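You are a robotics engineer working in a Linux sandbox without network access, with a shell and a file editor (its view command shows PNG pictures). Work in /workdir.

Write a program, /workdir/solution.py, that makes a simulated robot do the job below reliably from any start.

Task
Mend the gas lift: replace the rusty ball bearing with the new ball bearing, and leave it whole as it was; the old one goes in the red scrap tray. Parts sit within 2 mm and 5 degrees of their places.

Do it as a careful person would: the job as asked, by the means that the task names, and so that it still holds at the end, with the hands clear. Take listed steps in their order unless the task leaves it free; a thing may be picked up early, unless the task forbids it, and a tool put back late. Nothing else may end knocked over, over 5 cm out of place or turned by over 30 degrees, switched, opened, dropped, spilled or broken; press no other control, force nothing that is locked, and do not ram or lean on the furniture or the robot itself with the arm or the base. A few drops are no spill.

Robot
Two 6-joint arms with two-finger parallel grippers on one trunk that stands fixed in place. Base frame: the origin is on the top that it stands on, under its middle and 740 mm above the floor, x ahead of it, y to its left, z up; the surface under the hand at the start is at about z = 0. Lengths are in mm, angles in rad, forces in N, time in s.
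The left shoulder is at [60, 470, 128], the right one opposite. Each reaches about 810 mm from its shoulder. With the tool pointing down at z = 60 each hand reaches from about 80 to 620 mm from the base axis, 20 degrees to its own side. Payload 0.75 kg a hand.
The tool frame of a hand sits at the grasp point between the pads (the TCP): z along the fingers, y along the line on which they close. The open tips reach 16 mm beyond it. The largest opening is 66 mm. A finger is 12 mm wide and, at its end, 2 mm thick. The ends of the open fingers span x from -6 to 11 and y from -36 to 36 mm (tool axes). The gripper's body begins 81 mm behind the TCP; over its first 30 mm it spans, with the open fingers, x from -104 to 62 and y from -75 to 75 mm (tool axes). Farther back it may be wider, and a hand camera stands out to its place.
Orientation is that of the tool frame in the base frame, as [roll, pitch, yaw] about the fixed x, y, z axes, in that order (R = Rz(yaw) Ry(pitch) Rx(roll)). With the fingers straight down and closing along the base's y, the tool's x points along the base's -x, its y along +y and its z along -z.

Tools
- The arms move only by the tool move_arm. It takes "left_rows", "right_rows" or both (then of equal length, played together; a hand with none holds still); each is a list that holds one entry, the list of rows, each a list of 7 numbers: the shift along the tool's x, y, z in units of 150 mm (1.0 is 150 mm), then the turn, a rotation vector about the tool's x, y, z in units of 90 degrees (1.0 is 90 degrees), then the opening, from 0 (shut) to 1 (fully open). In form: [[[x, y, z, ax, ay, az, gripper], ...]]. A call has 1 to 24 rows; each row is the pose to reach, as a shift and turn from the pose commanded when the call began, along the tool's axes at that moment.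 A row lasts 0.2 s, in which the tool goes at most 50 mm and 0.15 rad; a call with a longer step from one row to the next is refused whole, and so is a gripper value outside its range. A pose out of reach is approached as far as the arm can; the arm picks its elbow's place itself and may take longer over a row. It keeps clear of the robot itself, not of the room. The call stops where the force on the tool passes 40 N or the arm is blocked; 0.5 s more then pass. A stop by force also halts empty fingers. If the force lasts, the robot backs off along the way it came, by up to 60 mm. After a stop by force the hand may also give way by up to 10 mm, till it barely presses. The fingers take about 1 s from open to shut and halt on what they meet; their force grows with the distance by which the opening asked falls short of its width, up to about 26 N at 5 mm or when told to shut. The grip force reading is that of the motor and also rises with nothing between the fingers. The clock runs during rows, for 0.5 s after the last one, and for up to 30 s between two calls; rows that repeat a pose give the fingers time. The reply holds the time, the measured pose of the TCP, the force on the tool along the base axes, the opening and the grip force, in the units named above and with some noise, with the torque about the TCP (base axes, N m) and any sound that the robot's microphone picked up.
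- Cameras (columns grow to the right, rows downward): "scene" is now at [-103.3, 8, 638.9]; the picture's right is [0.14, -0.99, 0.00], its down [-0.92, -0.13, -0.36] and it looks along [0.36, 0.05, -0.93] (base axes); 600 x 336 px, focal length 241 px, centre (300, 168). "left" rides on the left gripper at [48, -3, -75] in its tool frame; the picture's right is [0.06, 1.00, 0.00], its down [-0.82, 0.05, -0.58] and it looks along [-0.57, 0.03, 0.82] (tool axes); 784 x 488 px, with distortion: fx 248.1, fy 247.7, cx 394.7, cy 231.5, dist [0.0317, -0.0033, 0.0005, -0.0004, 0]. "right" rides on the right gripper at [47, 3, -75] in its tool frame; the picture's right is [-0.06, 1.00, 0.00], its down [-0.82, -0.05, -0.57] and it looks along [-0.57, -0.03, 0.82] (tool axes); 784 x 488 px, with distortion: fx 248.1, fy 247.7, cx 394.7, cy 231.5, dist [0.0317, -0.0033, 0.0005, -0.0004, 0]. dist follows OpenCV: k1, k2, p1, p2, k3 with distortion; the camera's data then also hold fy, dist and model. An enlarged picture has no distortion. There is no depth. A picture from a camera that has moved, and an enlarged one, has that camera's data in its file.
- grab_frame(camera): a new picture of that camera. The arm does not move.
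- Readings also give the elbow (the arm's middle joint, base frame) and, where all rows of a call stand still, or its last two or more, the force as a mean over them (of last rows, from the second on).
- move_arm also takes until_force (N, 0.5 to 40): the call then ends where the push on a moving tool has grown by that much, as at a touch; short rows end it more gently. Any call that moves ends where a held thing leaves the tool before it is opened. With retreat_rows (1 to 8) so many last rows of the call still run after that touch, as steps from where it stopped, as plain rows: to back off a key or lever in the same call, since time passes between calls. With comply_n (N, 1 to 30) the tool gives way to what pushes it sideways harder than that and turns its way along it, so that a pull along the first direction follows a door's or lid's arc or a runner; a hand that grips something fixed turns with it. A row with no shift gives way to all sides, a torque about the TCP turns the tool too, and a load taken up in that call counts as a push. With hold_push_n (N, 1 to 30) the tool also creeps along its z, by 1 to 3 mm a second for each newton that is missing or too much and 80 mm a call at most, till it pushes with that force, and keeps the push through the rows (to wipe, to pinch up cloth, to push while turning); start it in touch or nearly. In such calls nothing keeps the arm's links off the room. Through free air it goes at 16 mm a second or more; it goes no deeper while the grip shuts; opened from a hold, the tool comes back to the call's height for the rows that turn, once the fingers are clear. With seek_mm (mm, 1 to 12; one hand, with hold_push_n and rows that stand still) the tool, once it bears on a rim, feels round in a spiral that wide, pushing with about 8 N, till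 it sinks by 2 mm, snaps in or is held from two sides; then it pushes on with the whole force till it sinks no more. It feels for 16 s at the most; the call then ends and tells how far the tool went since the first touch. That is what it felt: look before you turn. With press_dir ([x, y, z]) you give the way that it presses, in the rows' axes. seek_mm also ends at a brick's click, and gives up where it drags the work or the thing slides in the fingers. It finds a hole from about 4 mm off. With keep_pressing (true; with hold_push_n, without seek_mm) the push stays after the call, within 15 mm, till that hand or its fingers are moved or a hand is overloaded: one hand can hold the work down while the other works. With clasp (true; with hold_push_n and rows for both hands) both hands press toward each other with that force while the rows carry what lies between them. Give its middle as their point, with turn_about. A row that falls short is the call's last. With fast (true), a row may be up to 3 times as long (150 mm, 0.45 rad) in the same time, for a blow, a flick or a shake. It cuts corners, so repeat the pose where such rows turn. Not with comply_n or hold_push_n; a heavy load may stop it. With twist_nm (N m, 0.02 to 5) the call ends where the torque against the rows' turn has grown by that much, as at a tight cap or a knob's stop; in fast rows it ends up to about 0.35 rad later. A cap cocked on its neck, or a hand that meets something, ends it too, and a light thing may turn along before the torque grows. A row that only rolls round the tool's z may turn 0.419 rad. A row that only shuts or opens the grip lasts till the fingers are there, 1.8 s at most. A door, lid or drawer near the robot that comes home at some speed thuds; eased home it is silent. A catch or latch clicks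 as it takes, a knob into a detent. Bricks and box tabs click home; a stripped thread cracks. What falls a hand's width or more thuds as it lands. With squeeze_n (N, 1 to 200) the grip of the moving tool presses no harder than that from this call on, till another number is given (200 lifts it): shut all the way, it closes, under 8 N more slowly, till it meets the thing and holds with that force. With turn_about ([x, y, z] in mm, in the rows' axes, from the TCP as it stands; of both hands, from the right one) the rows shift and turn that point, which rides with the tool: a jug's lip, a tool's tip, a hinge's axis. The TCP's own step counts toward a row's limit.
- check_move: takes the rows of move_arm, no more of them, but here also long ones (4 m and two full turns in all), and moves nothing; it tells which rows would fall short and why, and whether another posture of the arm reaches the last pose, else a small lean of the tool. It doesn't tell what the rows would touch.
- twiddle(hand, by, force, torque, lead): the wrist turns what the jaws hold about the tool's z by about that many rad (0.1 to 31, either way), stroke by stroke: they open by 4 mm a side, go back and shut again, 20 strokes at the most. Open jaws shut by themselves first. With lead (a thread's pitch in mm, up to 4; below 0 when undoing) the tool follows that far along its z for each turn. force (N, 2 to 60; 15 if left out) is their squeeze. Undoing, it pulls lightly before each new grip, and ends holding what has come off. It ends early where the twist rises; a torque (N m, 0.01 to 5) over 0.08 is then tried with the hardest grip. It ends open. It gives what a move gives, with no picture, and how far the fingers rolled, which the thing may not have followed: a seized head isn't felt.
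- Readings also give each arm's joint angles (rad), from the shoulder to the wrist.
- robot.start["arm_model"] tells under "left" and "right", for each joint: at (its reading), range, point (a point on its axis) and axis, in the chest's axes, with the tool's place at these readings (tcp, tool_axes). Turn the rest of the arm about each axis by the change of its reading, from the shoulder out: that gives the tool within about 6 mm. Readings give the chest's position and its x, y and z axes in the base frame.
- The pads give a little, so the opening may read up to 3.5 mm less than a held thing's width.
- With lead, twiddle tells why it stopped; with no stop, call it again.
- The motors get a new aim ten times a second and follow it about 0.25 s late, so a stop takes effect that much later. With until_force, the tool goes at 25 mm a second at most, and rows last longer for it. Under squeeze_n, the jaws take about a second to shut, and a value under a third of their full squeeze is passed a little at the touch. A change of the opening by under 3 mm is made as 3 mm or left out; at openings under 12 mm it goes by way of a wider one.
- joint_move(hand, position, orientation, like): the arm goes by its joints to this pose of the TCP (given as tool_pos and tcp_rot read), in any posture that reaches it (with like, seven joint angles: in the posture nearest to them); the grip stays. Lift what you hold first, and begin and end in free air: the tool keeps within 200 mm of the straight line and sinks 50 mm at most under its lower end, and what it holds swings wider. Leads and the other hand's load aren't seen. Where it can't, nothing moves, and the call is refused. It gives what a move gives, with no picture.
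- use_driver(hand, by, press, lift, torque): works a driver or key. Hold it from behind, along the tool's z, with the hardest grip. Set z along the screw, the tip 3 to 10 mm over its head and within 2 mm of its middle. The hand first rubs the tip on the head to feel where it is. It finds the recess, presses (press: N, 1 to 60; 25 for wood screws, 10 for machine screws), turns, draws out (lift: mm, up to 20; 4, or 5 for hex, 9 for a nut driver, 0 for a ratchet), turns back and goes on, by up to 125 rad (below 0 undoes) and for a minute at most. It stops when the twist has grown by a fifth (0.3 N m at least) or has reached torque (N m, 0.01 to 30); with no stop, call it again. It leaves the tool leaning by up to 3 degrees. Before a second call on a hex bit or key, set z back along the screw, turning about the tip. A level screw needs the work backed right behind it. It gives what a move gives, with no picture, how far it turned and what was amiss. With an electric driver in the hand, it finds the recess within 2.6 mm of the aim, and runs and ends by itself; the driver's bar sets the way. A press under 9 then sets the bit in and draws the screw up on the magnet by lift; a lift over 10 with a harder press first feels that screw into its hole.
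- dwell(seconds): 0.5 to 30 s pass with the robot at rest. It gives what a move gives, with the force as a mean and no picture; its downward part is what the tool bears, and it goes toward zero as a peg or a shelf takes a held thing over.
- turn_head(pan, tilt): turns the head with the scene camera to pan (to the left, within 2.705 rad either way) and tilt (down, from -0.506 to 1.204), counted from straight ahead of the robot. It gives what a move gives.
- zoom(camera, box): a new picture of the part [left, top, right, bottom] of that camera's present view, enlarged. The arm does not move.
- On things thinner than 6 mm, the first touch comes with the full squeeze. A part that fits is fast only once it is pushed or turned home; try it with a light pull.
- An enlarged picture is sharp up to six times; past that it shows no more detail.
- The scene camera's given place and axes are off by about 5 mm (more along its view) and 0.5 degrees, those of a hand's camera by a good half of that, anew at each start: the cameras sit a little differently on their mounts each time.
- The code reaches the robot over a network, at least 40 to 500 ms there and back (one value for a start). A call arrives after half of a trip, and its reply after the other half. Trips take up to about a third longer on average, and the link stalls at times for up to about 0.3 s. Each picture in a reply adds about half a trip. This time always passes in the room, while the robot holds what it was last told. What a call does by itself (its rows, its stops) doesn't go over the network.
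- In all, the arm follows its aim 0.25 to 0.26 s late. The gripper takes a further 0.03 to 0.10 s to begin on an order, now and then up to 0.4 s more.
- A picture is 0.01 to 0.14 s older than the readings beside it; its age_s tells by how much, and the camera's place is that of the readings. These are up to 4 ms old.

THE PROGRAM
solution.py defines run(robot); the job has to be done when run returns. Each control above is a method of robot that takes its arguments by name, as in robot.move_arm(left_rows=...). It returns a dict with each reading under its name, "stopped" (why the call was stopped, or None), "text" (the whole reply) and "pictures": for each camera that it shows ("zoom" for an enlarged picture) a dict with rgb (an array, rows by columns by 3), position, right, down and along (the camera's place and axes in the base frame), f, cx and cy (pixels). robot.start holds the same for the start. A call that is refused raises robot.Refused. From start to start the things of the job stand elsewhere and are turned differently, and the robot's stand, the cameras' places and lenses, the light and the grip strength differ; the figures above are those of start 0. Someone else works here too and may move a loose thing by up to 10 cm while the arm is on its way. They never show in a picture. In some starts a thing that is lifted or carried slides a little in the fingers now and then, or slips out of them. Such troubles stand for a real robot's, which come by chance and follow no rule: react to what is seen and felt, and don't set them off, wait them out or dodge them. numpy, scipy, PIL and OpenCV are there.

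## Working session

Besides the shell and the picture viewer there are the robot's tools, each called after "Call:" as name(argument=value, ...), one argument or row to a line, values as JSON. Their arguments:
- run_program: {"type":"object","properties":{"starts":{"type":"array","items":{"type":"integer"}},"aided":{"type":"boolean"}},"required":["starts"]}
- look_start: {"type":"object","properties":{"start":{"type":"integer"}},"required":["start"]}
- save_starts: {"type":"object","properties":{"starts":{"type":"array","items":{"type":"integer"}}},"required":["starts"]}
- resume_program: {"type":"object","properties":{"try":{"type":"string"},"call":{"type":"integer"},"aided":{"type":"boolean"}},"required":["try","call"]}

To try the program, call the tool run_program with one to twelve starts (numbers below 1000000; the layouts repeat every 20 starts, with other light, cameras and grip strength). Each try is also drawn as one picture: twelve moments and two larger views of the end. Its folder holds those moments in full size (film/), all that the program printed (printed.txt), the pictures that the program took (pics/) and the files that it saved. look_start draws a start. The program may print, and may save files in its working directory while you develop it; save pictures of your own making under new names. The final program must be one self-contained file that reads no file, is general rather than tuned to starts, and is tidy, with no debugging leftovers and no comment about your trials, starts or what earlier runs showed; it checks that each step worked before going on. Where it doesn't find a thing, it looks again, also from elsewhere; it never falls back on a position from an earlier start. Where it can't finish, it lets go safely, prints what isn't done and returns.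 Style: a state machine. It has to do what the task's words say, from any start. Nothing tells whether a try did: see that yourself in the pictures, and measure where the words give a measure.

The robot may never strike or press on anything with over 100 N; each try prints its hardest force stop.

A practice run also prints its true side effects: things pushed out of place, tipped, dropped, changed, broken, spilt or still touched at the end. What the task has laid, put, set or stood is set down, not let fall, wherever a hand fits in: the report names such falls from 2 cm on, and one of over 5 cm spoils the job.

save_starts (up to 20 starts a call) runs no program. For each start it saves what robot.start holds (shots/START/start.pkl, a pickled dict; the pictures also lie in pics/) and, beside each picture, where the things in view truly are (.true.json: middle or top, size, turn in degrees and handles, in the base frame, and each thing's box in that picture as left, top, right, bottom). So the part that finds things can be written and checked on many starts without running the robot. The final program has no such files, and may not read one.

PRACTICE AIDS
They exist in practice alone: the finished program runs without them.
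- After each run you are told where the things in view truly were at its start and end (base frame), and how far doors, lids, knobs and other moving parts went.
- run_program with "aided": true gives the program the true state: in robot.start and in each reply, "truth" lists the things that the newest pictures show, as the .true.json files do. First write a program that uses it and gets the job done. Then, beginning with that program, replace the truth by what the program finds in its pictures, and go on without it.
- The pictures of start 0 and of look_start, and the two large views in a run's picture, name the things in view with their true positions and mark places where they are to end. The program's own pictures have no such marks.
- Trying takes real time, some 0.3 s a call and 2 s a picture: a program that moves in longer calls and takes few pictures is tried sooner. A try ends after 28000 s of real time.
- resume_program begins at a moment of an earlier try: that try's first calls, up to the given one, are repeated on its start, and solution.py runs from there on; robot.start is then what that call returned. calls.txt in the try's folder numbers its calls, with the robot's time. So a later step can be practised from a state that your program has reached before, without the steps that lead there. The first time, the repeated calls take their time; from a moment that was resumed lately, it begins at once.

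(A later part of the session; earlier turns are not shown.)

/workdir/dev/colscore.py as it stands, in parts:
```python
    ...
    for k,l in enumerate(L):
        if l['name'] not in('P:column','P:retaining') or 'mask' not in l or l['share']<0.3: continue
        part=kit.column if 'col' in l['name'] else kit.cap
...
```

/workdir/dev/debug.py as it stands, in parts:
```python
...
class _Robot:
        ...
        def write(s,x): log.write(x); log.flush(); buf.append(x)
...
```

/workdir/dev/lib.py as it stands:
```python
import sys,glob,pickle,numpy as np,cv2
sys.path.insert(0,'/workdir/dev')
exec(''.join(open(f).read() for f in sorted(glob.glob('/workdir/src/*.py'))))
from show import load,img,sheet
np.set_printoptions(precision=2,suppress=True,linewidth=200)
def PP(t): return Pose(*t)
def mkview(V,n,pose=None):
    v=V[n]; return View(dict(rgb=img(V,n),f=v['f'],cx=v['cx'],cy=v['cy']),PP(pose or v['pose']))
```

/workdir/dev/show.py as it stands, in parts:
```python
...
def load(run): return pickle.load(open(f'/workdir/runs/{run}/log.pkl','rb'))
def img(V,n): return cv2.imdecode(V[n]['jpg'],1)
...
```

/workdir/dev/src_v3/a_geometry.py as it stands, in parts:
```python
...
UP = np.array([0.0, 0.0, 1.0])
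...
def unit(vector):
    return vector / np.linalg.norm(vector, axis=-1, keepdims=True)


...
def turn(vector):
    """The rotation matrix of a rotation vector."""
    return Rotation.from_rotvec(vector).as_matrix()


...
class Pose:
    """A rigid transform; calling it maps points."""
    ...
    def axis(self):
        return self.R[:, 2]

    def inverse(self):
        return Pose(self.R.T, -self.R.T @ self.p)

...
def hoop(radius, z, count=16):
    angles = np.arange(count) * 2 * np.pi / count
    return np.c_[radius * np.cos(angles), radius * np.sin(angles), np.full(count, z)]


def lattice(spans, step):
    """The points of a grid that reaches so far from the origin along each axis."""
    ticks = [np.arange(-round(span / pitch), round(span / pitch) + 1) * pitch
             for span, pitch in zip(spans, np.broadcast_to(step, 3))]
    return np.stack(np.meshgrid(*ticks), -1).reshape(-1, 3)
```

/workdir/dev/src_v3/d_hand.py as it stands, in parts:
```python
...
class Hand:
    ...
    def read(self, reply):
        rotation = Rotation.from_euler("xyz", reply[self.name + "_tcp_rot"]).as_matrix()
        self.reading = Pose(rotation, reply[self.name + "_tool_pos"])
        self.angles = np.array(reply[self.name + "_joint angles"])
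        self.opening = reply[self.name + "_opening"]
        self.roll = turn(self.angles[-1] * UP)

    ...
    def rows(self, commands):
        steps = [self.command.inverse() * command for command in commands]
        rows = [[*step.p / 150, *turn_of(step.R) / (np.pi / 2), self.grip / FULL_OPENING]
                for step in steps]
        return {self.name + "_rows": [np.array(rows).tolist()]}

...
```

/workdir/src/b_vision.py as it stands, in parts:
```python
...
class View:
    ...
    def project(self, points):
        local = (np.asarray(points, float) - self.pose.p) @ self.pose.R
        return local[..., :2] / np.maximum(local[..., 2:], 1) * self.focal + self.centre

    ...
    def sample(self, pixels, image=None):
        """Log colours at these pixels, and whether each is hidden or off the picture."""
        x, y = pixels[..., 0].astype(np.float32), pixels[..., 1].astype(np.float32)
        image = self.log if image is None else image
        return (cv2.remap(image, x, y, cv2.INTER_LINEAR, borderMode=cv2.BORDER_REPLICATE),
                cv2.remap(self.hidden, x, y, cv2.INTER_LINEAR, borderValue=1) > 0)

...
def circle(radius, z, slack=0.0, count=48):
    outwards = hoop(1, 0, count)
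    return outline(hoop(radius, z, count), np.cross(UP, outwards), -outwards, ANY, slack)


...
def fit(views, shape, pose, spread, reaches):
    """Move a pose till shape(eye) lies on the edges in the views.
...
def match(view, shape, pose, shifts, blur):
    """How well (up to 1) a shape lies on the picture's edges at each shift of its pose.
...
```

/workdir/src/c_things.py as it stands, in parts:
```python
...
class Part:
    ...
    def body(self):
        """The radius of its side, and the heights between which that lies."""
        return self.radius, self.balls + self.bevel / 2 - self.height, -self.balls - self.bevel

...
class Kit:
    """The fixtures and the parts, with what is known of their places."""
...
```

View /workdir/m.png

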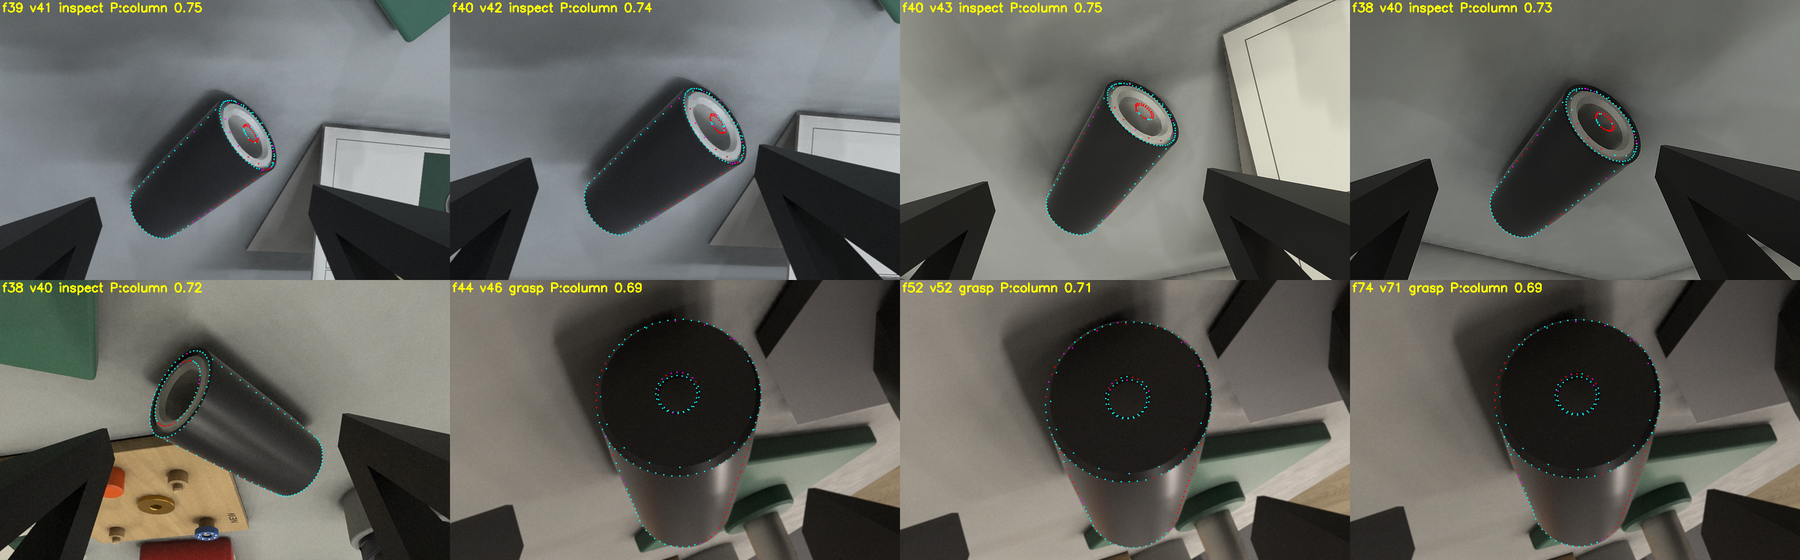

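```bash
cd /workdir/dev; python3 - <<'EOF'
from lib import *
kit=Kit(); part=kit.column
for run in ('042_start1','042_start17','042_start18','042_start4','042_start12','042_start8'):
    L,V=load(run); out=[]
    for k,l in enumerate(L):
        if l['name']!='P:column' or l['share']<0.6 or l['state'] not in('inspect','approach') or not 36<k<50: continue
        pose=PP(l['pose']); n=l['ov'][0][0]; view=mkview(V,n,l['ov'][0][5])
        eye,(_,low,high)=pose.inverse()(view.pose.p),part.body(); end=np.clip(eye[2],low,high); g=abs(unit(eye-end*UP)[2])
        prof=np.median(view.sample(view.project(pose([hoop(s*part.radius,end) for s in (.6,.72,.8,.88,.95)])))[0][...,0],1)
        out.append(f"{k}{l['state'][:2]} {'hi' if end==high else 'lo' if end==low else '--'} {g:.2f} {prof.round(1)}")
    print(run,' | '.join(out))
EOF
```

```text
042_start1 39in hi 0.42 [4.9 5.1 5.2 5.1 4.8] | 40in hi 0.42 [4.9 5.1 5.2 5.1 4.8] | 41ap -- 0.00 [3.7 3.7 3.7 3.7 3.7] | 46in hi 0.96 [4.9 5.1 5.1 4.2 3.6] | 48in hi 0.94 [4.9 5.1 5.1 4.2 3.6]
042_start17 38in lo 0.53 [5.  5.1 5.1 4.6 4. ] | 39in hi 0.47 [4.8 5.  5.2 5.  4.7] | 40in hi 0.47 [4.8 5.  5.1 5.1 4.8] | 41ap -- 0.00 [4.  3.9 3.9 3.9 3.9] | 45in hi 0.96 [5.2 5.3 5.3 4.4 3.8] | 47in hi 0.95 [5.2 5.4 5.4 4.5 3.9]
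042_start18 37in hi 0.48 [4.5 4.7 4.9 4.8 4.6] | 38in hi 0.50 [4.3 4.6 4.8 4.7 4.5] | 39ap hi 0.78 [4.1 4.6 4.8 4.8 4.5] | 45in hi 0.88 [4.9 5.2 5.2 4.1 3.7] | 47in hi 0.93 [4.9 5.1 5.1 4.1 3.6]
042_start4 38in lo 0.47 [4.4 4.5 4.5 4.1 3.9] | 41ap hi 0.72 [3.6 3.6 3.6 3.6 3.8] | 44ap hi 0.77 [3.5 3.6 3.6 3.6 3.8] | 49in lo 0.27 [4.3 4.5 4.5 4.2 4. ]
042_start12 38in lo 0.51 [4.7 4.6 4.7 4.2 3.7] | 40ap hi 0.75 [3.5 3.5 3.5 3.5 3.6] | 41ap hi 0.77 [3.4 3.4 3.4 3.4 3.6] | 45in hi 0.94 [4.1 4.1 4.1 4.  3.9]
042_start8 37in hi 0.49 [4.6 4.9 5.  5.  4.8] | 38in hi 0.53 [4.6 4.8 5.  5.  4.8] | 39ap -- 0.00 [3.9 3.9 3.9 3.9 3.9] | 40ap -- 0.00 [3.9 3.9 3.9 3.9 3.9] | 41ap -- 0.00 [3.9 3.9 3.9 3.9 3.9] | 45in lo 0.55 [4.5 4.5 4.6 4.2 3.6] | 46in hi 0.55 [4.3 4.8 4.8 4.7 4.2]
```

```bash
cd /workdir/dev; grep -n "bores\[1\]" ../src/*.py; cat > ends.py <<'EOF'
from lib import *
kit=Kit(); rows=[]; ims=[]
for d in sorted(glob.glob('/workdir/runs/0[2-4]*/log.pkl')):
    run=d.split('/')[-2]
    if run[:3] not in('023','024','029','030','039','040','041','042'): continue
    L,V=load(run)
    for k,l in enumerate(L):
        if l['name'] not in('P:column','P:retaining') or l['share']<0.55 or l['state'] not in('inspect','approach'): continue
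        part=kit.column if 'col' in l['name'] else kit.cap; pose=PP(l['pose'])
        if pose.p[2]>125: continue
        n=l['ov'][0][0]; view=mkview(V,n,l['ov'][0][5])
        eye,(_,low,high)=pose.inverse()(view.pose.p),part.body(); end=np.clip(eye[2],low,high); g=abs(unit(eye-end*UP)[2])
        if g<.33: continue
        shares=(0.72,0.95) if part.black else (0.72,0.2)
        a,b=view.sample(view.project(pose([hoop(s*part.radius,end,24) for s in shares])))[0][...,0]
        px=view.project(pose(hoop(part.radius*1.2,end))); lo=np.maximum(px.min(0),0).astype(int); hi=px.max(0).astype(int); im=img(V,n)[lo[1]:hi[1],lo[0]:hi[0]]
        rows.append((part.name[:3],np.median(a)-np.median(b),np.median(a)-np.percentile(b,20),cv2.resize(im,(64,64)) if im.size else np.zeros((64,64,3),np.uint8),run,k))
pickle.dump(rows,open('/tmp/ends.pkl','wb'))
for p in('col','ret'):
    R=[r for r in rows if r[0]==p]
    for c in(1,2): print(p,c,np.histogram([r[c] for r in R],np.arange(-.6,1.9,.1))[0])
    R.sort(key=lambda r:r[2]); T=0.5 if p=='col' else 0.2
    i=sum(r[2]<T for r in R); R=R[max(i-24,0):i+24]; R+=[R[-1]]*(48-len(R))
    for r in R: im=r[3].copy(); cv2.putText(im,'%.2f'%r[2],(2,12),0,.45,(255,255,0),1); ims.append(im)
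from PIL import Image
Image.fromarray(np.vstack([np.hstack(ims[k:k+24]) for k in range(0,96,24)])).save('/workdir/m.png')
EOF
python3 ends.py
```

```text
../src/c_things.py:127:            edges.append(circle(self.bores[1], -self.height))
col 1 [ 0  0  0 11 29 73 26 23 14  3  4  3  3  9  5  5  0  4  4  2  4  4  0  0]
col 2 [ 0  0  0  0  0  8 66 42 20 14 10  2  5  5  7  6  8  8 12  3  2  9  0  0]
ret 1 [ 0  0  0  0  0 23 78  0  0  0  3  4  6  1  0  0  6  4  0  1  0  0  0  0]
ret 2 [ 0  0  0  0  0  4 96  1  0  0  0  2  5  6  1  0  0  6  4  1  0  0  0  0]
```

View /workdir/m.png

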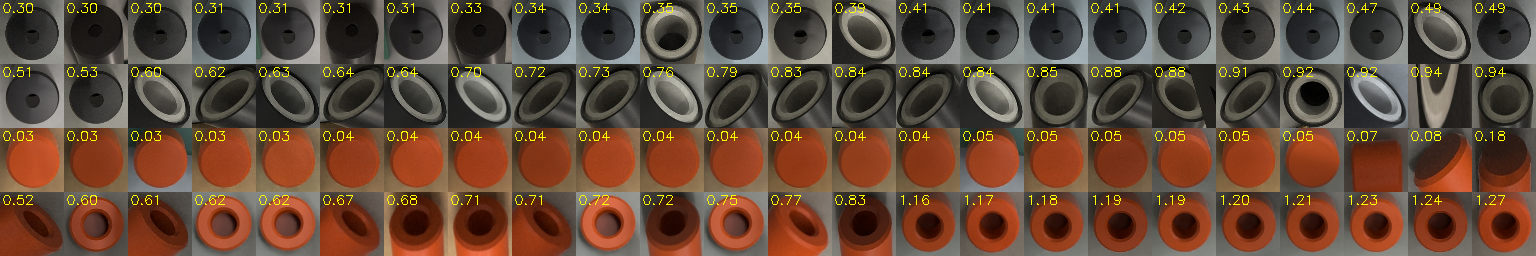

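```bash
cd /workdir/dev; python3 - <<'EOF'
s=open('ends.py').read()
s=s.replace("kit=Kit();","kit=Kit(); kit.column.bores=(5.6,20);")
s=s.replace("        shares=","""        if end==high: pose=pose*Pose(turn([np.pi,0,0]),part.foot)
        view.hidden=cv2.imdecode(l['mask'],0).astype(np.float32) if 'mask' in l else view.hidden
        old=pose; pose=fit([view],part.shape,pose,[0.05]*3+[3]*3,part.radius*np.array([.15,.08,.04,.02]))[0]; end=low
        shares=""")
s=s.replace("np.median(a)-np.percentile(b,20)","np.median(a)-np.median(b)").replace("for c in(1,2)","for c in(1,)").replace("T=0.5 if","T=0.4 if")
open('ends2.py','w').write(s)
EOF
python3 ends2.py
```

```text
col 1 [ 0  6  6  6 19 76 23 15 15  0  5  6 13  8  7  4  4  2  2  2  3  5  0  0]
ret 1 [ 0  0  0  0  0 21 80  0  0  0  3  4  6  1  0  0  5  5  0  1  0  0  0  0]
```

View /workdir/m.png

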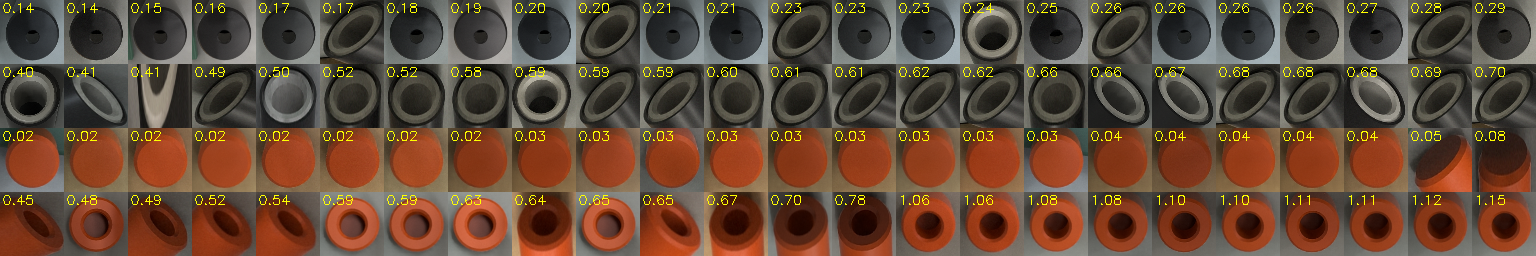

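```bash
cd /workdir/dev; cat > ends3.py <<'EOF'
from lib import *
import os
kit=Kit(); part=kit.column
if not os.path.exists('/tmp/ends3.pkl'):
  data=[]
  for d in sorted(glob.glob('/workdir/runs/0[2-4]*/log.pkl')):
    run=d.split('/')[-2]
    if run[:3] not in('023','024','029','030','039','040','041','042'): continue
    L,V=load(run)
    for k,l in enumerate(L):
        if l['name']!='P:column' or l['share']<0.55 or l['state'] not in('inspect','approach') or l['pose'][1][2]>125: continue
        n=l['ov'][0][0]; data.append(({0:V[n]},l['ov'][0][5],l['pose'],l.get('mask'),run,k))
  pickle.dump(data,open('/tmp/ends3.pkl','wb'))
rows=[]
for V,vp,pose,mask,run,k in pickle.load(open('/tmp/ends3.pkl','rb')):
    pose=PP(pose); view=mkview(V,0,vp)
    if mask is not None: view.hidden=cv2.imdecode(mask,0).astype(np.float32)
    eye=pose.inverse()(view.pose.p); end=np.clip(eye[2],-part.height,0); g=abs(unit(eye-end*UP)[2])
    if g<.33: continue
    up=max(pose.axis[2]*(1 if end==0 else -1),0)
    light=np.median(view.sample(view.project(pose(hoop(.75*part.radius,end,24)))[None])[0][...,0])
    body=view.sample(view.project(pose(np.vstack([hoop(.9*part.radius,z) for z in np.linspace(0,-part.height,7)])))[None])[0][...,0]
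    f1=light-np.percentile(view.log[...,0],75)+0.9-0.6*up
    f2=light-np.percentile(body,15)-0.3*up-0.5
    px=view.project(pose(hoop(part.radius*1.2,end))); lo=np.maximum(px.min(0),0).astype(int); hi=px.max(0).astype(int); im=img(V,0)[lo[1]:hi[1],lo[0]:hi[0]]
    rows.append((f1,f2,cv2.resize(im,(64,64)) if im.size else np.zeros((64,64,3),np.uint8)))
ims=[]
for c in(0,1):
    print(np.histogram([r[c] for r in rows],np.arange(-1,1.3,.1))[0])
    R=sorted(rows,key=lambda r:r[c]); i=sum(r[c]<0 for r in R); R=R[max(i-24,0):i+24]; R+=[R[-1]]*(48-len(R))
    for r in R: im=r[2].copy(); cv2.putText(im,'%.2f'%r[c],(2,12),0,.45,(255,255,0),1); ims.append(im)
from PIL import Image
Image.fromarray(np.vstack([np.hstack(ims[k:k+24]) for k in range(0,96,24)])).save('/workdir/m.png')
EOF
python3 ends3.py
```

```text
[55 15 16  7 19 10  7  3  2  2 10  9  6  4  5 10  3 11  5  4  1  0]
[ 0  2 67 12 42 22 11  0  8 10  7  4  3  6  6  6  5  4  5  1  3  1]
```

View /workdir/m.png

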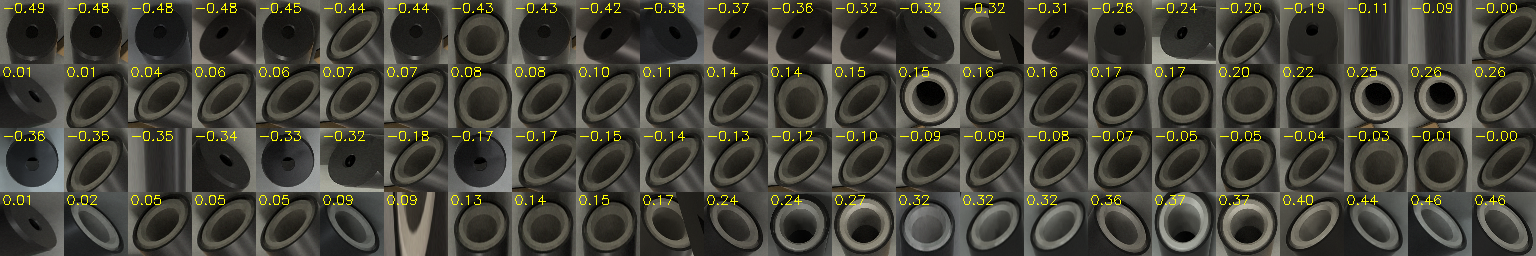

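```bash
cd /workdir/dev; cat > ends4.py <<'EOF'
from lib import *
import os
kit=Kit()
if not os.path.exists('/tmp/ends4.pkl'):
  data=[]
  for d in sorted(glob.glob('/workdir/runs/0[2-4]*/log.pkl')):
    run=d.split('/')[-2]
    if run[:3] not in('023','024','029','030','039'): continue
    L,V=load(run)
    for k,l in enumerate(L):
        if l['name']!='P:retaining' or l['share']<0.55 or l['state'] not in('inspect','approach') or l['pose'][1][2]>125: continue
        n=l['ov'][0][0]; data.append(({0:V[n]},l['ov'][0][5],l['pose'],l.get('mask'),run,k))
  pickle.dump(data,open('/tmp/ends4.pkl','wb'))
ims=[]
for part,f,radii in((kit.column,'/tmp/ends3.pkl',(13,14,15,16)),(kit.cap,'/tmp/ends4.pkl',(4.5,5,5.5))):
  rows=[]
  for V,vp,pose,mask,run,k in pickle.load(open(f,'rb')):
    pose=PP(pose); view=mkview(V,0,vp)
    if mask is not None: view.hidden=cv2.imdecode(mask,0).astype(np.float32)
    eye=pose.inverse()(view.pose.p); end=np.clip(eye[2],-part.height,0); g=abs(unit(eye-end*UP)[2])
    if g<.33: continue
    step=part.radius/24
    S=[match(view,lambda e:circle(r,end),pose,lattice([3*step]*3,step),0.6*step).max() for r in radii]
    px=view.project(pose(hoop(part.radius*1.2,end))); lo=np.maximum(px.min(0),0).astype(int); hi=px.max(0).astype(int); im=img(V,0)[lo[1]:hi[1],lo[0]:hi[0]]
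    rows.append((S,cv2.resize(im,(64,64)) if im.size else np.zeros((64,64,3),np.uint8)))
  for c,r in enumerate(radii): print(part.name,r,np.histogram([x[0][c] for x in rows],np.arange(0,1.01,.05))[0])
  c=int(sys.argv[1 if part is kit.column else 2]); R=sorted(rows,key=lambda r:r[0][c]); i=sum(r[0][c]<0.3 for r in R); R=R[max(i-24,0):i+24]; R+=[R[-1]]*(48-len(R))
  for r in R: im=r[1].copy(); cv2.putText(im,'%.2f'%r[0][c],(2,12),0,.45,(255,255,0),1); ims.append(im)
from PIL import Image
Image.fromarray(np.vstack([np.hstack(ims[k:k+24]) for k in range(0,96,24)])).save('/workdir/m.png')
EOF
python3 ends4.py 1 1
```

```text
column 13 [36 61 31  4  1  0  1  0  9 11  4  7  7 13  8  7  6  2  1  9]
column 14 [52 54 14  5  2  0  1  0  4  9  1  1  1  1  7  7  9 17 15 12]
column 15 [35 49 25 11  6  2  0  2  8  4  5  4  9  5  5  2  8  9 14  9]
column 16 [ 4  7 12 37 55 22  5  9  4  0  0  5 12 16  9 14  3  3  6  3]
retaining cap 4.5 [42 17  2  3  2  3  3  1  0  0  0  1  0  3  8  6  5  2  0  0]
retaining cap 5 [43 16  0  0  4  3  5  0  1  0  0  0  0  0  0  0  0  5 14  6]
retaining cap 5.5 [43 15  1  1  0  3  8  0  1  0  0  0  0  0  2  1  1  2  6 13]
```

View /workdir/m.png

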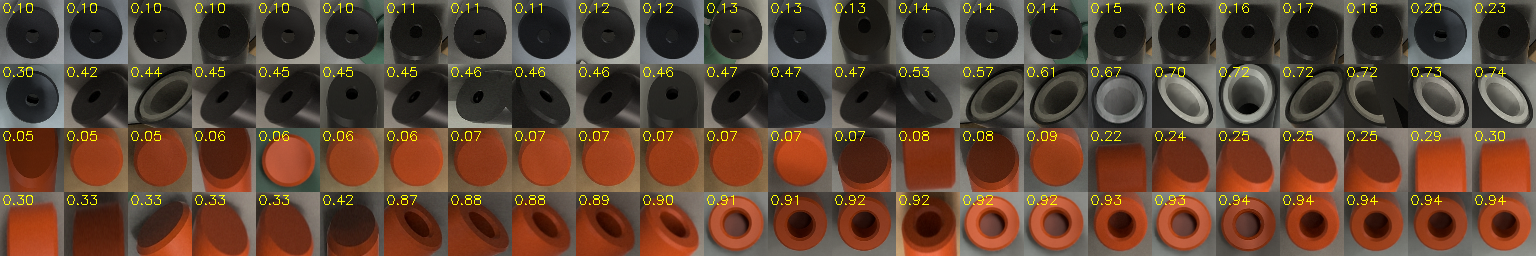

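```bash
cd /workdir/dev; sed -i 's/lattice(\[3\*step\]\*3,step)/lattice([2*step,2*step,1.5*step],step\/2)/; s/(13,14,15,16)/(13.5,14,14.5)/' ends4.py; python3 ends4.py 1 1
```

```text
column 13.5 [53 52 11  2  0  2  2  7  7  1 10  8  6  7  5  9  3  6  1 10]
column 14 [57 50  8  1  1  2  2  7  6  2  5  8  4  6  7  6  4  6  7 12]
column 14.5 [55 44 12  1  0  3  3  6  6 11  5  1  3  3  2  8  4 12 14  4]
retaining cap 4.5 [43 21  1  0  1  3  2  0  0  0  0  1  0  3  9  4  6  2  0  0]
retaining cap 5 [47 16  1  1  1  2  2  1  0  0  0  0  0  0  0  0  0  4 16  5]
retaining cap 5.5 [44 16  2  1  2  2  3  0  1  0  0  0  0  1  1  1  0  2  7 13]
```

View /workdir/m.png

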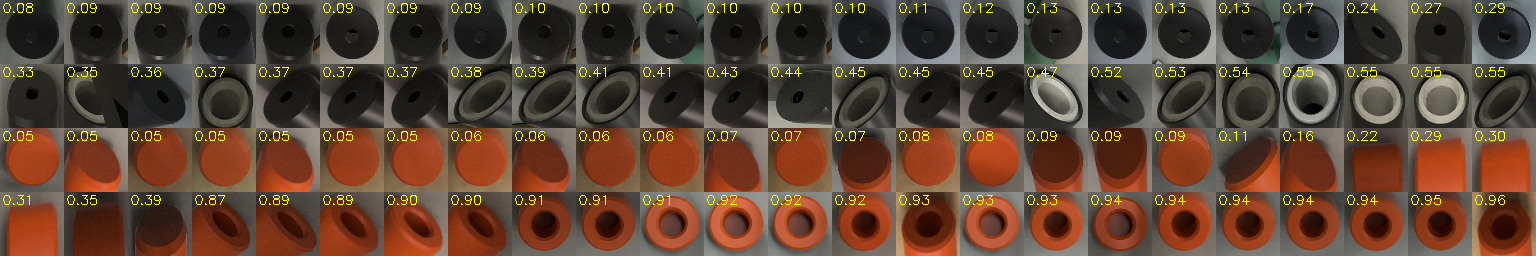

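```bash
cd /workdir/dev; sed -i 's/lattice(\[2\*step,2\*step,1.5\*step\],step\/2)/lattice([5*step]*3,step)/; s/(13.5,14,14.5)/((14,),(14,20),(14,19.5),(14.5,20.5),(14,20,23.85))/; s/(4.5,5,5.5)/((5,),(5.3,))/; s/lambda e:circle(r,end)/lambda e:np.vstack([circle(x,end) for x in r])/; s/r\[0\]\[c\]<0.3/r[0][c]<0.5/' ends4.py; python3 ends4.py 1 1
```

```text
column (14,) [ 2  0  0  0  0  2 18 81 36 12  4  0  0  2  1  6 10 17 22 13]
column (14, 20) [ 2  0  0  0 53 56 31 11  1  0  0  1  4 12 10 11 17  5  1 11]
column (14, 19.5) [ 2  0  0  2 52 61 21 15  1  0  1  2  7 15 11 14  9  2  1 10]
column (14.5, 20.5) [ 2  0  0  0 11 59 50 27  4  1  0  0  3  6  6 19 12 12  4 10]
column (14, 20, 23.85) [ 2  0  0  0  0  3 84 59  6  1  1  3  6 17 19  8  5  1  1 10]
retaining cap (5,) [18 30  5  1  3  5  8  2  1  0  0  0  0  0  0  0  0  4 13  8]
retaining cap (5.3,) [ 3 16 29  5  4  4  7  3  2  0  0  0  0  0  0  0  1  4  6 14]
```

View /workdir/m.png

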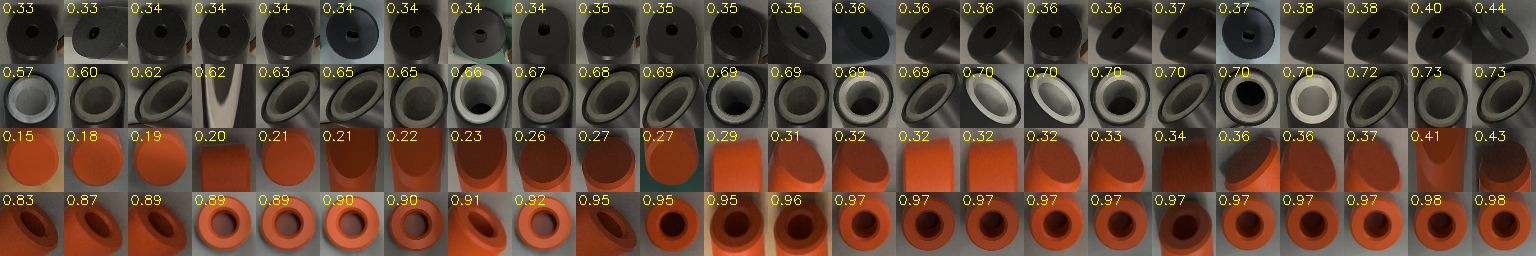

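```bash
cd /workdir && wc -l src/*.py && grep -n "right_way_round" -n src/*.py && cat build.sh
```

```text
  123 src/a_geometry.py
  228 src/b_vision.py
  318 src/c_things.py
  402 src/d_hand.py
   83 src/e_head.py
  225 src/f_plan.py
  542 src/g_job.py
 1921 total
src/c_things.py:174:    def right_way_round(self, view, pose, likely):
src/g_job.py:449:        pose = pose if part.is_ring else part.right_way_round(view, pose, site.pose.axis)
#!/bin/bash
# build.sh [clean | SCENARIO_FILE]
cd /workdir; cat src/*.py > solution.py
if [ "$1" != clean ]; then [ -n "$1" ] && cat "$1" >> solution.py; cat dev/debug.py >> solution.py; fi
python3 -c "import ast;ast.parse(open('solution.py').read())"
```

```bash
cd /workdir && cat src/c_things.py
```

```text
# ---------------------------------------------------------------- the things of the job

ROD_RADIUS, ROD_TOP, ROD_BEVEL = 5.0, 158.0, 1.5
STAND_STEPS = [(28, 35), (14, 118), (ROD_RADIUS, ROD_TOP)]   # radius and top of each
PEG_STEPS = [(10, 22), (4, 28)]
PEGS = np.array([[-50, 50, 0], [50, 50, 0], [50, -50, 0], [-50, -50, 0]])
EASEL_HALF, EASEL_SLOPE, EASEL_TOP = 250.0, 1.3, 300.0
UPRIGHT = np.radians(7)   # a part that leans less than this counts as upright


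@dataclass(eq=False)
class Fixture:
    """A box-shaped thing against which places are measured."""
    name: str
    half: tuple
    floor: float          # the height at which a thing lies on it
    edge_heights: tuple   # the heights of the edges on its near and on its far side
    tone: np.ndarray
    pose: Pose = None

    def corners(self, margin=0.0):
        signs = np.array([[1, 1], [1, -1], [-1, -1], [-1, 1]])
        return np.c_[signs * np.add(self.half, margin), np.full(4, self.edge_heights[1])]

    def shape(self, eye):
        return slab(self.half, *self.edge_heights, eye, self.tone)

    def distance(self, points):
        """How far points lie outside it, seen from above; negative inside."""
        beyond = abs(self.pose.inverse()(points)[..., :2]) - self.half
        return norm(np.maximum(beyond, 0)) + np.minimum(beyond.max(-1), 0)

    def nearest_alike(self, pose):
        """Of the turns of a pose in which it looks the same, the nearest to its known one."""
        period = np.pi / 2 if self.half[0] == self.half[1] else np.pi
        known = self.pose.R if self.pose else np.eye(3)
        turns = np.round(turn_of(pose.R @ known.T)[2] / period)
        return Pose(turn(-turns * period * UP) @ pose.R, pose.p)


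@dataclass
class Site:
    """Where and how a part lies, or is to lie."""
    pose: Pose
    fixture: Fixture = None   # None on the open table
    on_rod: bool = False
    heading: float = 0.0      # of the tool that puts the part there

    @property
    def lean(self):
        return angle_between(self.pose.axis, UP)

    def is_near(self, other):
        return (norm(self.pose.p - other.pose.p) < 7
                and angle_between(self.pose.axis, other.pose.axis) < UPRIGHT)


@dataclass(eq=False)
class Part:
    """A round part. Its frame sits in the middle of its top, with z along its axis."""
    name: str
    radius: float
    height: float
    bevel: float        # of its outer edge
    bores: tuple        # the radius of the hole in its top and of that in its underside
    seat: float         # the height of its foot on the rod
    depth: float        # how far below its top the fingertips take it
    colour: tuple       # its chroma under white light
    balls: float = 0    # how far a bearing's balls stand out of its cage
    play: float = 14    # how much wider than the part the fingers open
    black: bool = False
    site: Site = None   # None while it is held or lost
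    fallen: bool = False

    @property
    def is_ring(self):
        return self.height < self.radius

    @property
    def foot(self):
        return -self.height * UP

    @property
    def middle(self):
        return self.foot / 2

    def width(self, hold):
        """Its size between the pads when it has this pose in the tool frame."""
        return self.height if abs(hold.axis[1]) > 0.7 else 2 * self.radius

    def hull(self, margin=0.0):
        radius = self.radius + margin
        return np.vstack([hoop(radius, margin), hoop(radius, -self.height - margin)])

    def resting(self, axis, point):
        """Its pose with this axis on a floor, with its middle over a point of that floor."""
        pose = Pose(swing(UP, axis))
        shift = [*pose(self.middle)[:2], pose(self.hull())[:, 2].min()]
        return pose.shifted(point - shift)

    def axes(self):
        """The directions that its axis may have when it has come to rest."""
        if self.is_ring:
            return [UP] + [axis for lean in np.radians([15, 30, 45])
                           for axis in hoop(np.sin(lean), np.cos(lean), 10)]
        return [UP, -UP] + [axis for lean in np.radians([72, 90, 108])
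                            for axis in hoop(np.sin(lean), np.cos(lean), 24)]

    def body(self):
        """The radius of its side, and the heights between which that lies."""
        return self.radius, self.balls + self.bevel / 2 - self.height, -self.balls - self.bevel

    def shape(self, eye, rod=0.0):
        """Its edges as they show from the eye, with a rod standing so far out of it."""
        _, low, high = self.body()
        edges = [circle(self.radius, high, count=64), circle(self.radius, low)]
        if self.bevel:
            edges.append(circle(self.radius - self.bevel, 0, count=16))
        if not self.is_ring:
            edges.append(flanks(self.radius, low, high, eye, int(self.height / 12) + 6))
        edges = [unhidden(np.vstack(edges), eye, [self.body()])]
        mouth = 0.6 if self.bevel else 0
        if self.bores[0] and eye[2] > 0:
            edges.append(circle(self.bores[0], -self.balls - mouth, count=24))
            edges.append(circle(self.bores[0] + mouth, -self.balls, count=24))
        if eye[2] < -self.height:
            edges.append(circle(self.bores[1], -self.height))
        edges = np.vstack(edges)
        return unhidden(edges, eye, [(ROD_RADIUS, low, rod)]) if rod > 0 else edges

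    def is_like(self, log):
        """Whether these colours could be the part's."""
        tolerance = 0.4 if self.black else 0.14 + 0.35 * norm(self.colour)
        return norm(chroma(log) - self.colour) < tolerance

    def skin(self):
        """Points that show its colour, clear of a bearing's balls."""
        if self.is_ring:
            radii = self.bores[0] + 0.7, self.radius - self.bevel - 0.7
            return np.vstack([hoop(radius, -self.balls) for radius in radii])
        return np.vstack([hoop(0.8 * self.radius, share * self.foot[2]) for share in (0, 0.5, 1)])

    def recognise(self, view, poses, shifts, spread, rod=0.0):
        """Try it in these poses at these shifts; returns the pose found and its score.

        The first pose is the likely one, and may be adjusted by the spread only.
        """
        def shape(eye):
            return self.shape(eye, rod)

        step = np.sort(norm(shifts - shifts[0]))[1]
        guesses = []
        for pose in poses:
            scores = match(view, shape, pose, shifts, 0.6 * step)
            scores -= 0.04 * norm(shifts) / norm(shifts).max()
            for _ in range(1 if guesses[2:] else 3):
                best = shifts[scores.argmax()]
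                guesses.append((scores.max(), pose.shifted(best)))
                scores[norm(shifts - best) < 2 + step] = -1
        results = [(fit([view], shape, pose, spread, [2 * step, 0.6, 0.3])[0], 0.01 * rank)
                   for rank, (_, pose) in enumerate(guesses[:3])]
        for _, pose in sorted(guesses[3:], key=lambda guess: -guess[0])[:4]:
            reaches = [3 * step, 2 * step, step, 0.6, 0.3]
            results.append((fit([view], shape, pose, [0.2] * 3 + [4] * 3, reaches)[0], 0.05))
        return max(((pose, self.score(view, pose, shape) - doubt) for pose, doubt in results),
                   key=lambda result: result[1])

    def score(self, view, pose, shape):
        log, hidden = view.sample(view.project(pose(self.skin()))[None])
        if hidden.all() or not self.is_like(np.median(log[~hidden], 0)):
            return 0.0
        return match(view, shape, pose, np.zeros((1, 3)), 0.3)[0]

    def right_way_round(self, view, pose, likely):
        """The pose or its reverse, as the end that shows tells, else as a likely axis does.

        The top is plain. The cap's underside has a dark hole, the column's a white bush.
        """
        eye, (_, low, high) = pose.inverse()(view.pose.p), self.body()
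        end = np.clip(eye[2], low, high)
        if abs(unit(eye - end * UP)[2]) < 0.33:
            right = pose.axis @ likely > 0
        else:
            shares, contrast = ((0.72, 0.95), 0.5) if self.black else ((0.72, 0.2), 0.2)
            rings = pose([hoop(share * self.radius, end) for share in shares])
            light, dark = np.median(view.sample(view.project(rings))[0][..., 0], 1)
            right = (light > dark + contrast) == (end == low)
        return pose if right else pose * Pose(turn([np.pi, 0, 0]), self.foot)

    def spots(self, view, middle, half):
        """Places on the table, the likeliest first, where the picture may show it."""
        step = self.radius / 8
        level = 6 + min(self.height, self.radius)
        log, hidden, grid = view.plan(middle + level * UP, half, step)
        dark = log[..., 1] < np.percentile(log[..., 1], 75) - 0.7
        like = self.is_like(log) & ~hidden
        if norm(self.colour) < 0.15:
            like &= dark == self.black
        inner, outer = (cv2.GaussianBlur(like.astype(np.float32), (0, 0), size) for size in (4, 12))
        scores = inner - outer
        if self.is_ring and (inner > 0.2).any():
            scores[inner > 0.2] += match(view, self.shape, Pose(p=middle + level * UP),
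                                         grid[inner > 0.2] - middle - level * UP, 0.6 * step)
        peaks = (scores > 0.2) & (scores == cv2.dilate(scores, np.ones((21, 21))))
        return grid[peaks][np.argsort(-scores[peaks])] * [1, 1, 0]


class Kit:
    """The fixtures and the parts, with what is known of their places."""

    def __init__(self):
        self.stand = Fixture("stand", (70, 70), 14, (0, 13.7), GREEN)
        self.board = Fixture("board", (90, 90), 12, (12, 12), WOOD)
        self.tray = Fixture("scrap tray", (75, 60), 4, (0, 35), RED)
        self.fixtures = [self.stand, self.board, self.tray]
        self.easel = None   # the middle of the front edge of the leaflet's easel
        self.cap = Part("retaining cap", 11.05, 18, 1.5, (0, 5), 147, 13, (0.8, -0.55))
        self.brass = Part("brass washer", 17, 5, 0.3, (5.45, 5.45), 141, 5, (0.24, -0.7), play=8)
        self.column = Part("column", 23.85, 105.5, 1.8, (5.6, 18), 35.3, 24, (0, 0), black=True)
        self.bright = Part("bright washer", 13.5, 5, 0.3, (5.45, 5.45), 132, 6.5, (0, 0.03))
        self.rusty = Part("rusty bearing", 12.5, 9, 0, (6, 6), 123, 8, (0.4, -0.22), 1.25)
        self.new = Part("new bearing", 12.5, 9, 0, (6, 6), 123, 9, (-0.4, 0.35), 1.25)
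        self.dark = Part("dark washer", 11.5, 5, 0.3, (5.45, 5.45), 118, 5, (0, 0), black=True)
        self.wanted = [self.dark, self.new, self.bright, self.column, self.brass, self.cap]
        self.parts = [self.dark, self.rusty, *self.wanted[1:]]

    # ---- what is to be done

    def stack(self):
        """The parts on the rod, from below."""
        return [part for part in self.parts if part.site and part.site.on_rod]

    def loose_near(self, point, distance):
        """The parts that lie off the rod within a distance of a point."""
        return [part for part in self.parts
                if part.site and not part.site.on_rod and apart(part.site.pose.p, point) < distance]

    def is_scrapped(self):
        site = self.rusty.site
        return site is not None and self.tray.distance(site.pose.p) < 0

    def home(self, part):
        """The fixture on which a part is to end."""
        return self.tray if part is self.rusty else self.stand

    def goal(self, part):
        """The site where the part belongs by now; None if it has to wait."""
        if part is self.rusty:
            return Site(part.resting(UP, self.tray.pose(self.tray.floor * UP)), self.tray)
        below = [other for other in self.stack() if other is not part]
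        return self.rod_site(part) if below == self.wanted[:self.wanted.index(part)] else None

    def next_part(self):
        """The part to move next; None when the job is done."""
        stack = self.stack()
        fallen = [part for part in self.parts if part.fallen and part not in stack[:-1]]
        if fallen:
            return fallen[0]
        if stack != self.wanted[:len(stack)]:
            return stack[-1]
        if not self.is_scrapped():
            return self.rusty
        return self.wanted[len(stack)] if stack != self.wanted else None

    # ---- sites and obstacles

    def rod_site(self, part, foot=None):
        top = (foot or part.seat) + part.height
        return Site(self.stand.pose.shifted(top * UP), self.stand, on_rod=True)

    def loose_site(self, part, pose, exact=False):
        """The site of a part that was seen in this pose, exact in height or not, off the rod."""
        middle, hull = pose(part.middle), pose(part.hull())
        floors = self.ground(np.linspace(middle, hull, 4), 1, part).ravel()
        lowest = hull[:, 2].min()
        floor = floors[abs(floors - lowest).argmin()]
        if exact and lowest > floor + 3.5:   # it lies on another part
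            floor = lowest
        level = abs(pose.axis[2]) > np.cos(UPRIGHT)
        axis = np.sign(pose.axis[2]) * UP if level else pose.axis
        fixture = min(self.fixtures, key=lambda fixture: fixture.distance(middle))
        return Site(part.resting(axis, np.r_[middle[:2], floor]),
                    fixture if fixture.distance(middle) < 30 else None)

    def ground(self, points, margin=0.0, but=None):
        """The height of the tallest thing within a margin of each point, but for one part."""
        posts = [(self.stand.pose.p, *step) for step in STAND_STEPS]
        posts += [(peg, *step) for peg in self.board.pose(PEGS) for step in PEG_STEPS]
        for part in self.parts:
            if part.site and part is not but:
                top = part.site.pose(part.hull())[:, 2].max()
                spine = part.site.pose(np.linspace(0, part.foot, 5 if part.site.lean else 1))
                posts += [(place, part.radius, top) for place in spine]
        heights = [top * (apart(points, place) < radius + margin)
                   for place, radius, top in posts]
        heights += [fixture.floor * (fixture.distance(points) < margin)
                    for fixture in self.fixtures]
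        wall = abs(self.tray.distance(points) + 1.5) < margin + 1.5
        x, y, _ = np.moveaxis(self.easel.inverse()(points), -1, 0)
        ramp = np.clip(EASEL_SLOPE * (x + margin), 0, EASEL_TOP) * (abs(y) < EASEL_HALF + margin)
        return np.max([*heights, wall * self.tray.edge_heights[1], ramp], 0)

    def stand_shape(self, eye):
        """The stand with the rims of the parts on it and what shows of the rod."""
        stack = self.stack()
        cylinders = [(part.radius, part.seat, part.seat + part.height + part.body()[2])
                     for part in stack]
        edges = [self.stand.shape(eye)]
        edges += [circle(radius, top, slack=0.5) for radius, _, top in cylinders[-3:]]
        if self.cap not in stack:
            face = stack[-1].seat + stack[-1].height
            edges.append(circle(ROD_RADIUS, ROD_TOP - ROD_BEVEL, count=24))
            edges.append(circle(ROD_RADIUS - ROD_BEVEL, ROD_TOP, count=16))
            edges.append(flanks(ROD_RADIUS, face, ROD_TOP - ROD_BEVEL, eye, 8))
        cylinders += [(ROD_RADIUS, 96, ROD_TOP - ROD_BEVEL), (14, 0, 96)]
        return unhidden(np.vstack(edges), eye, cylinders)
```

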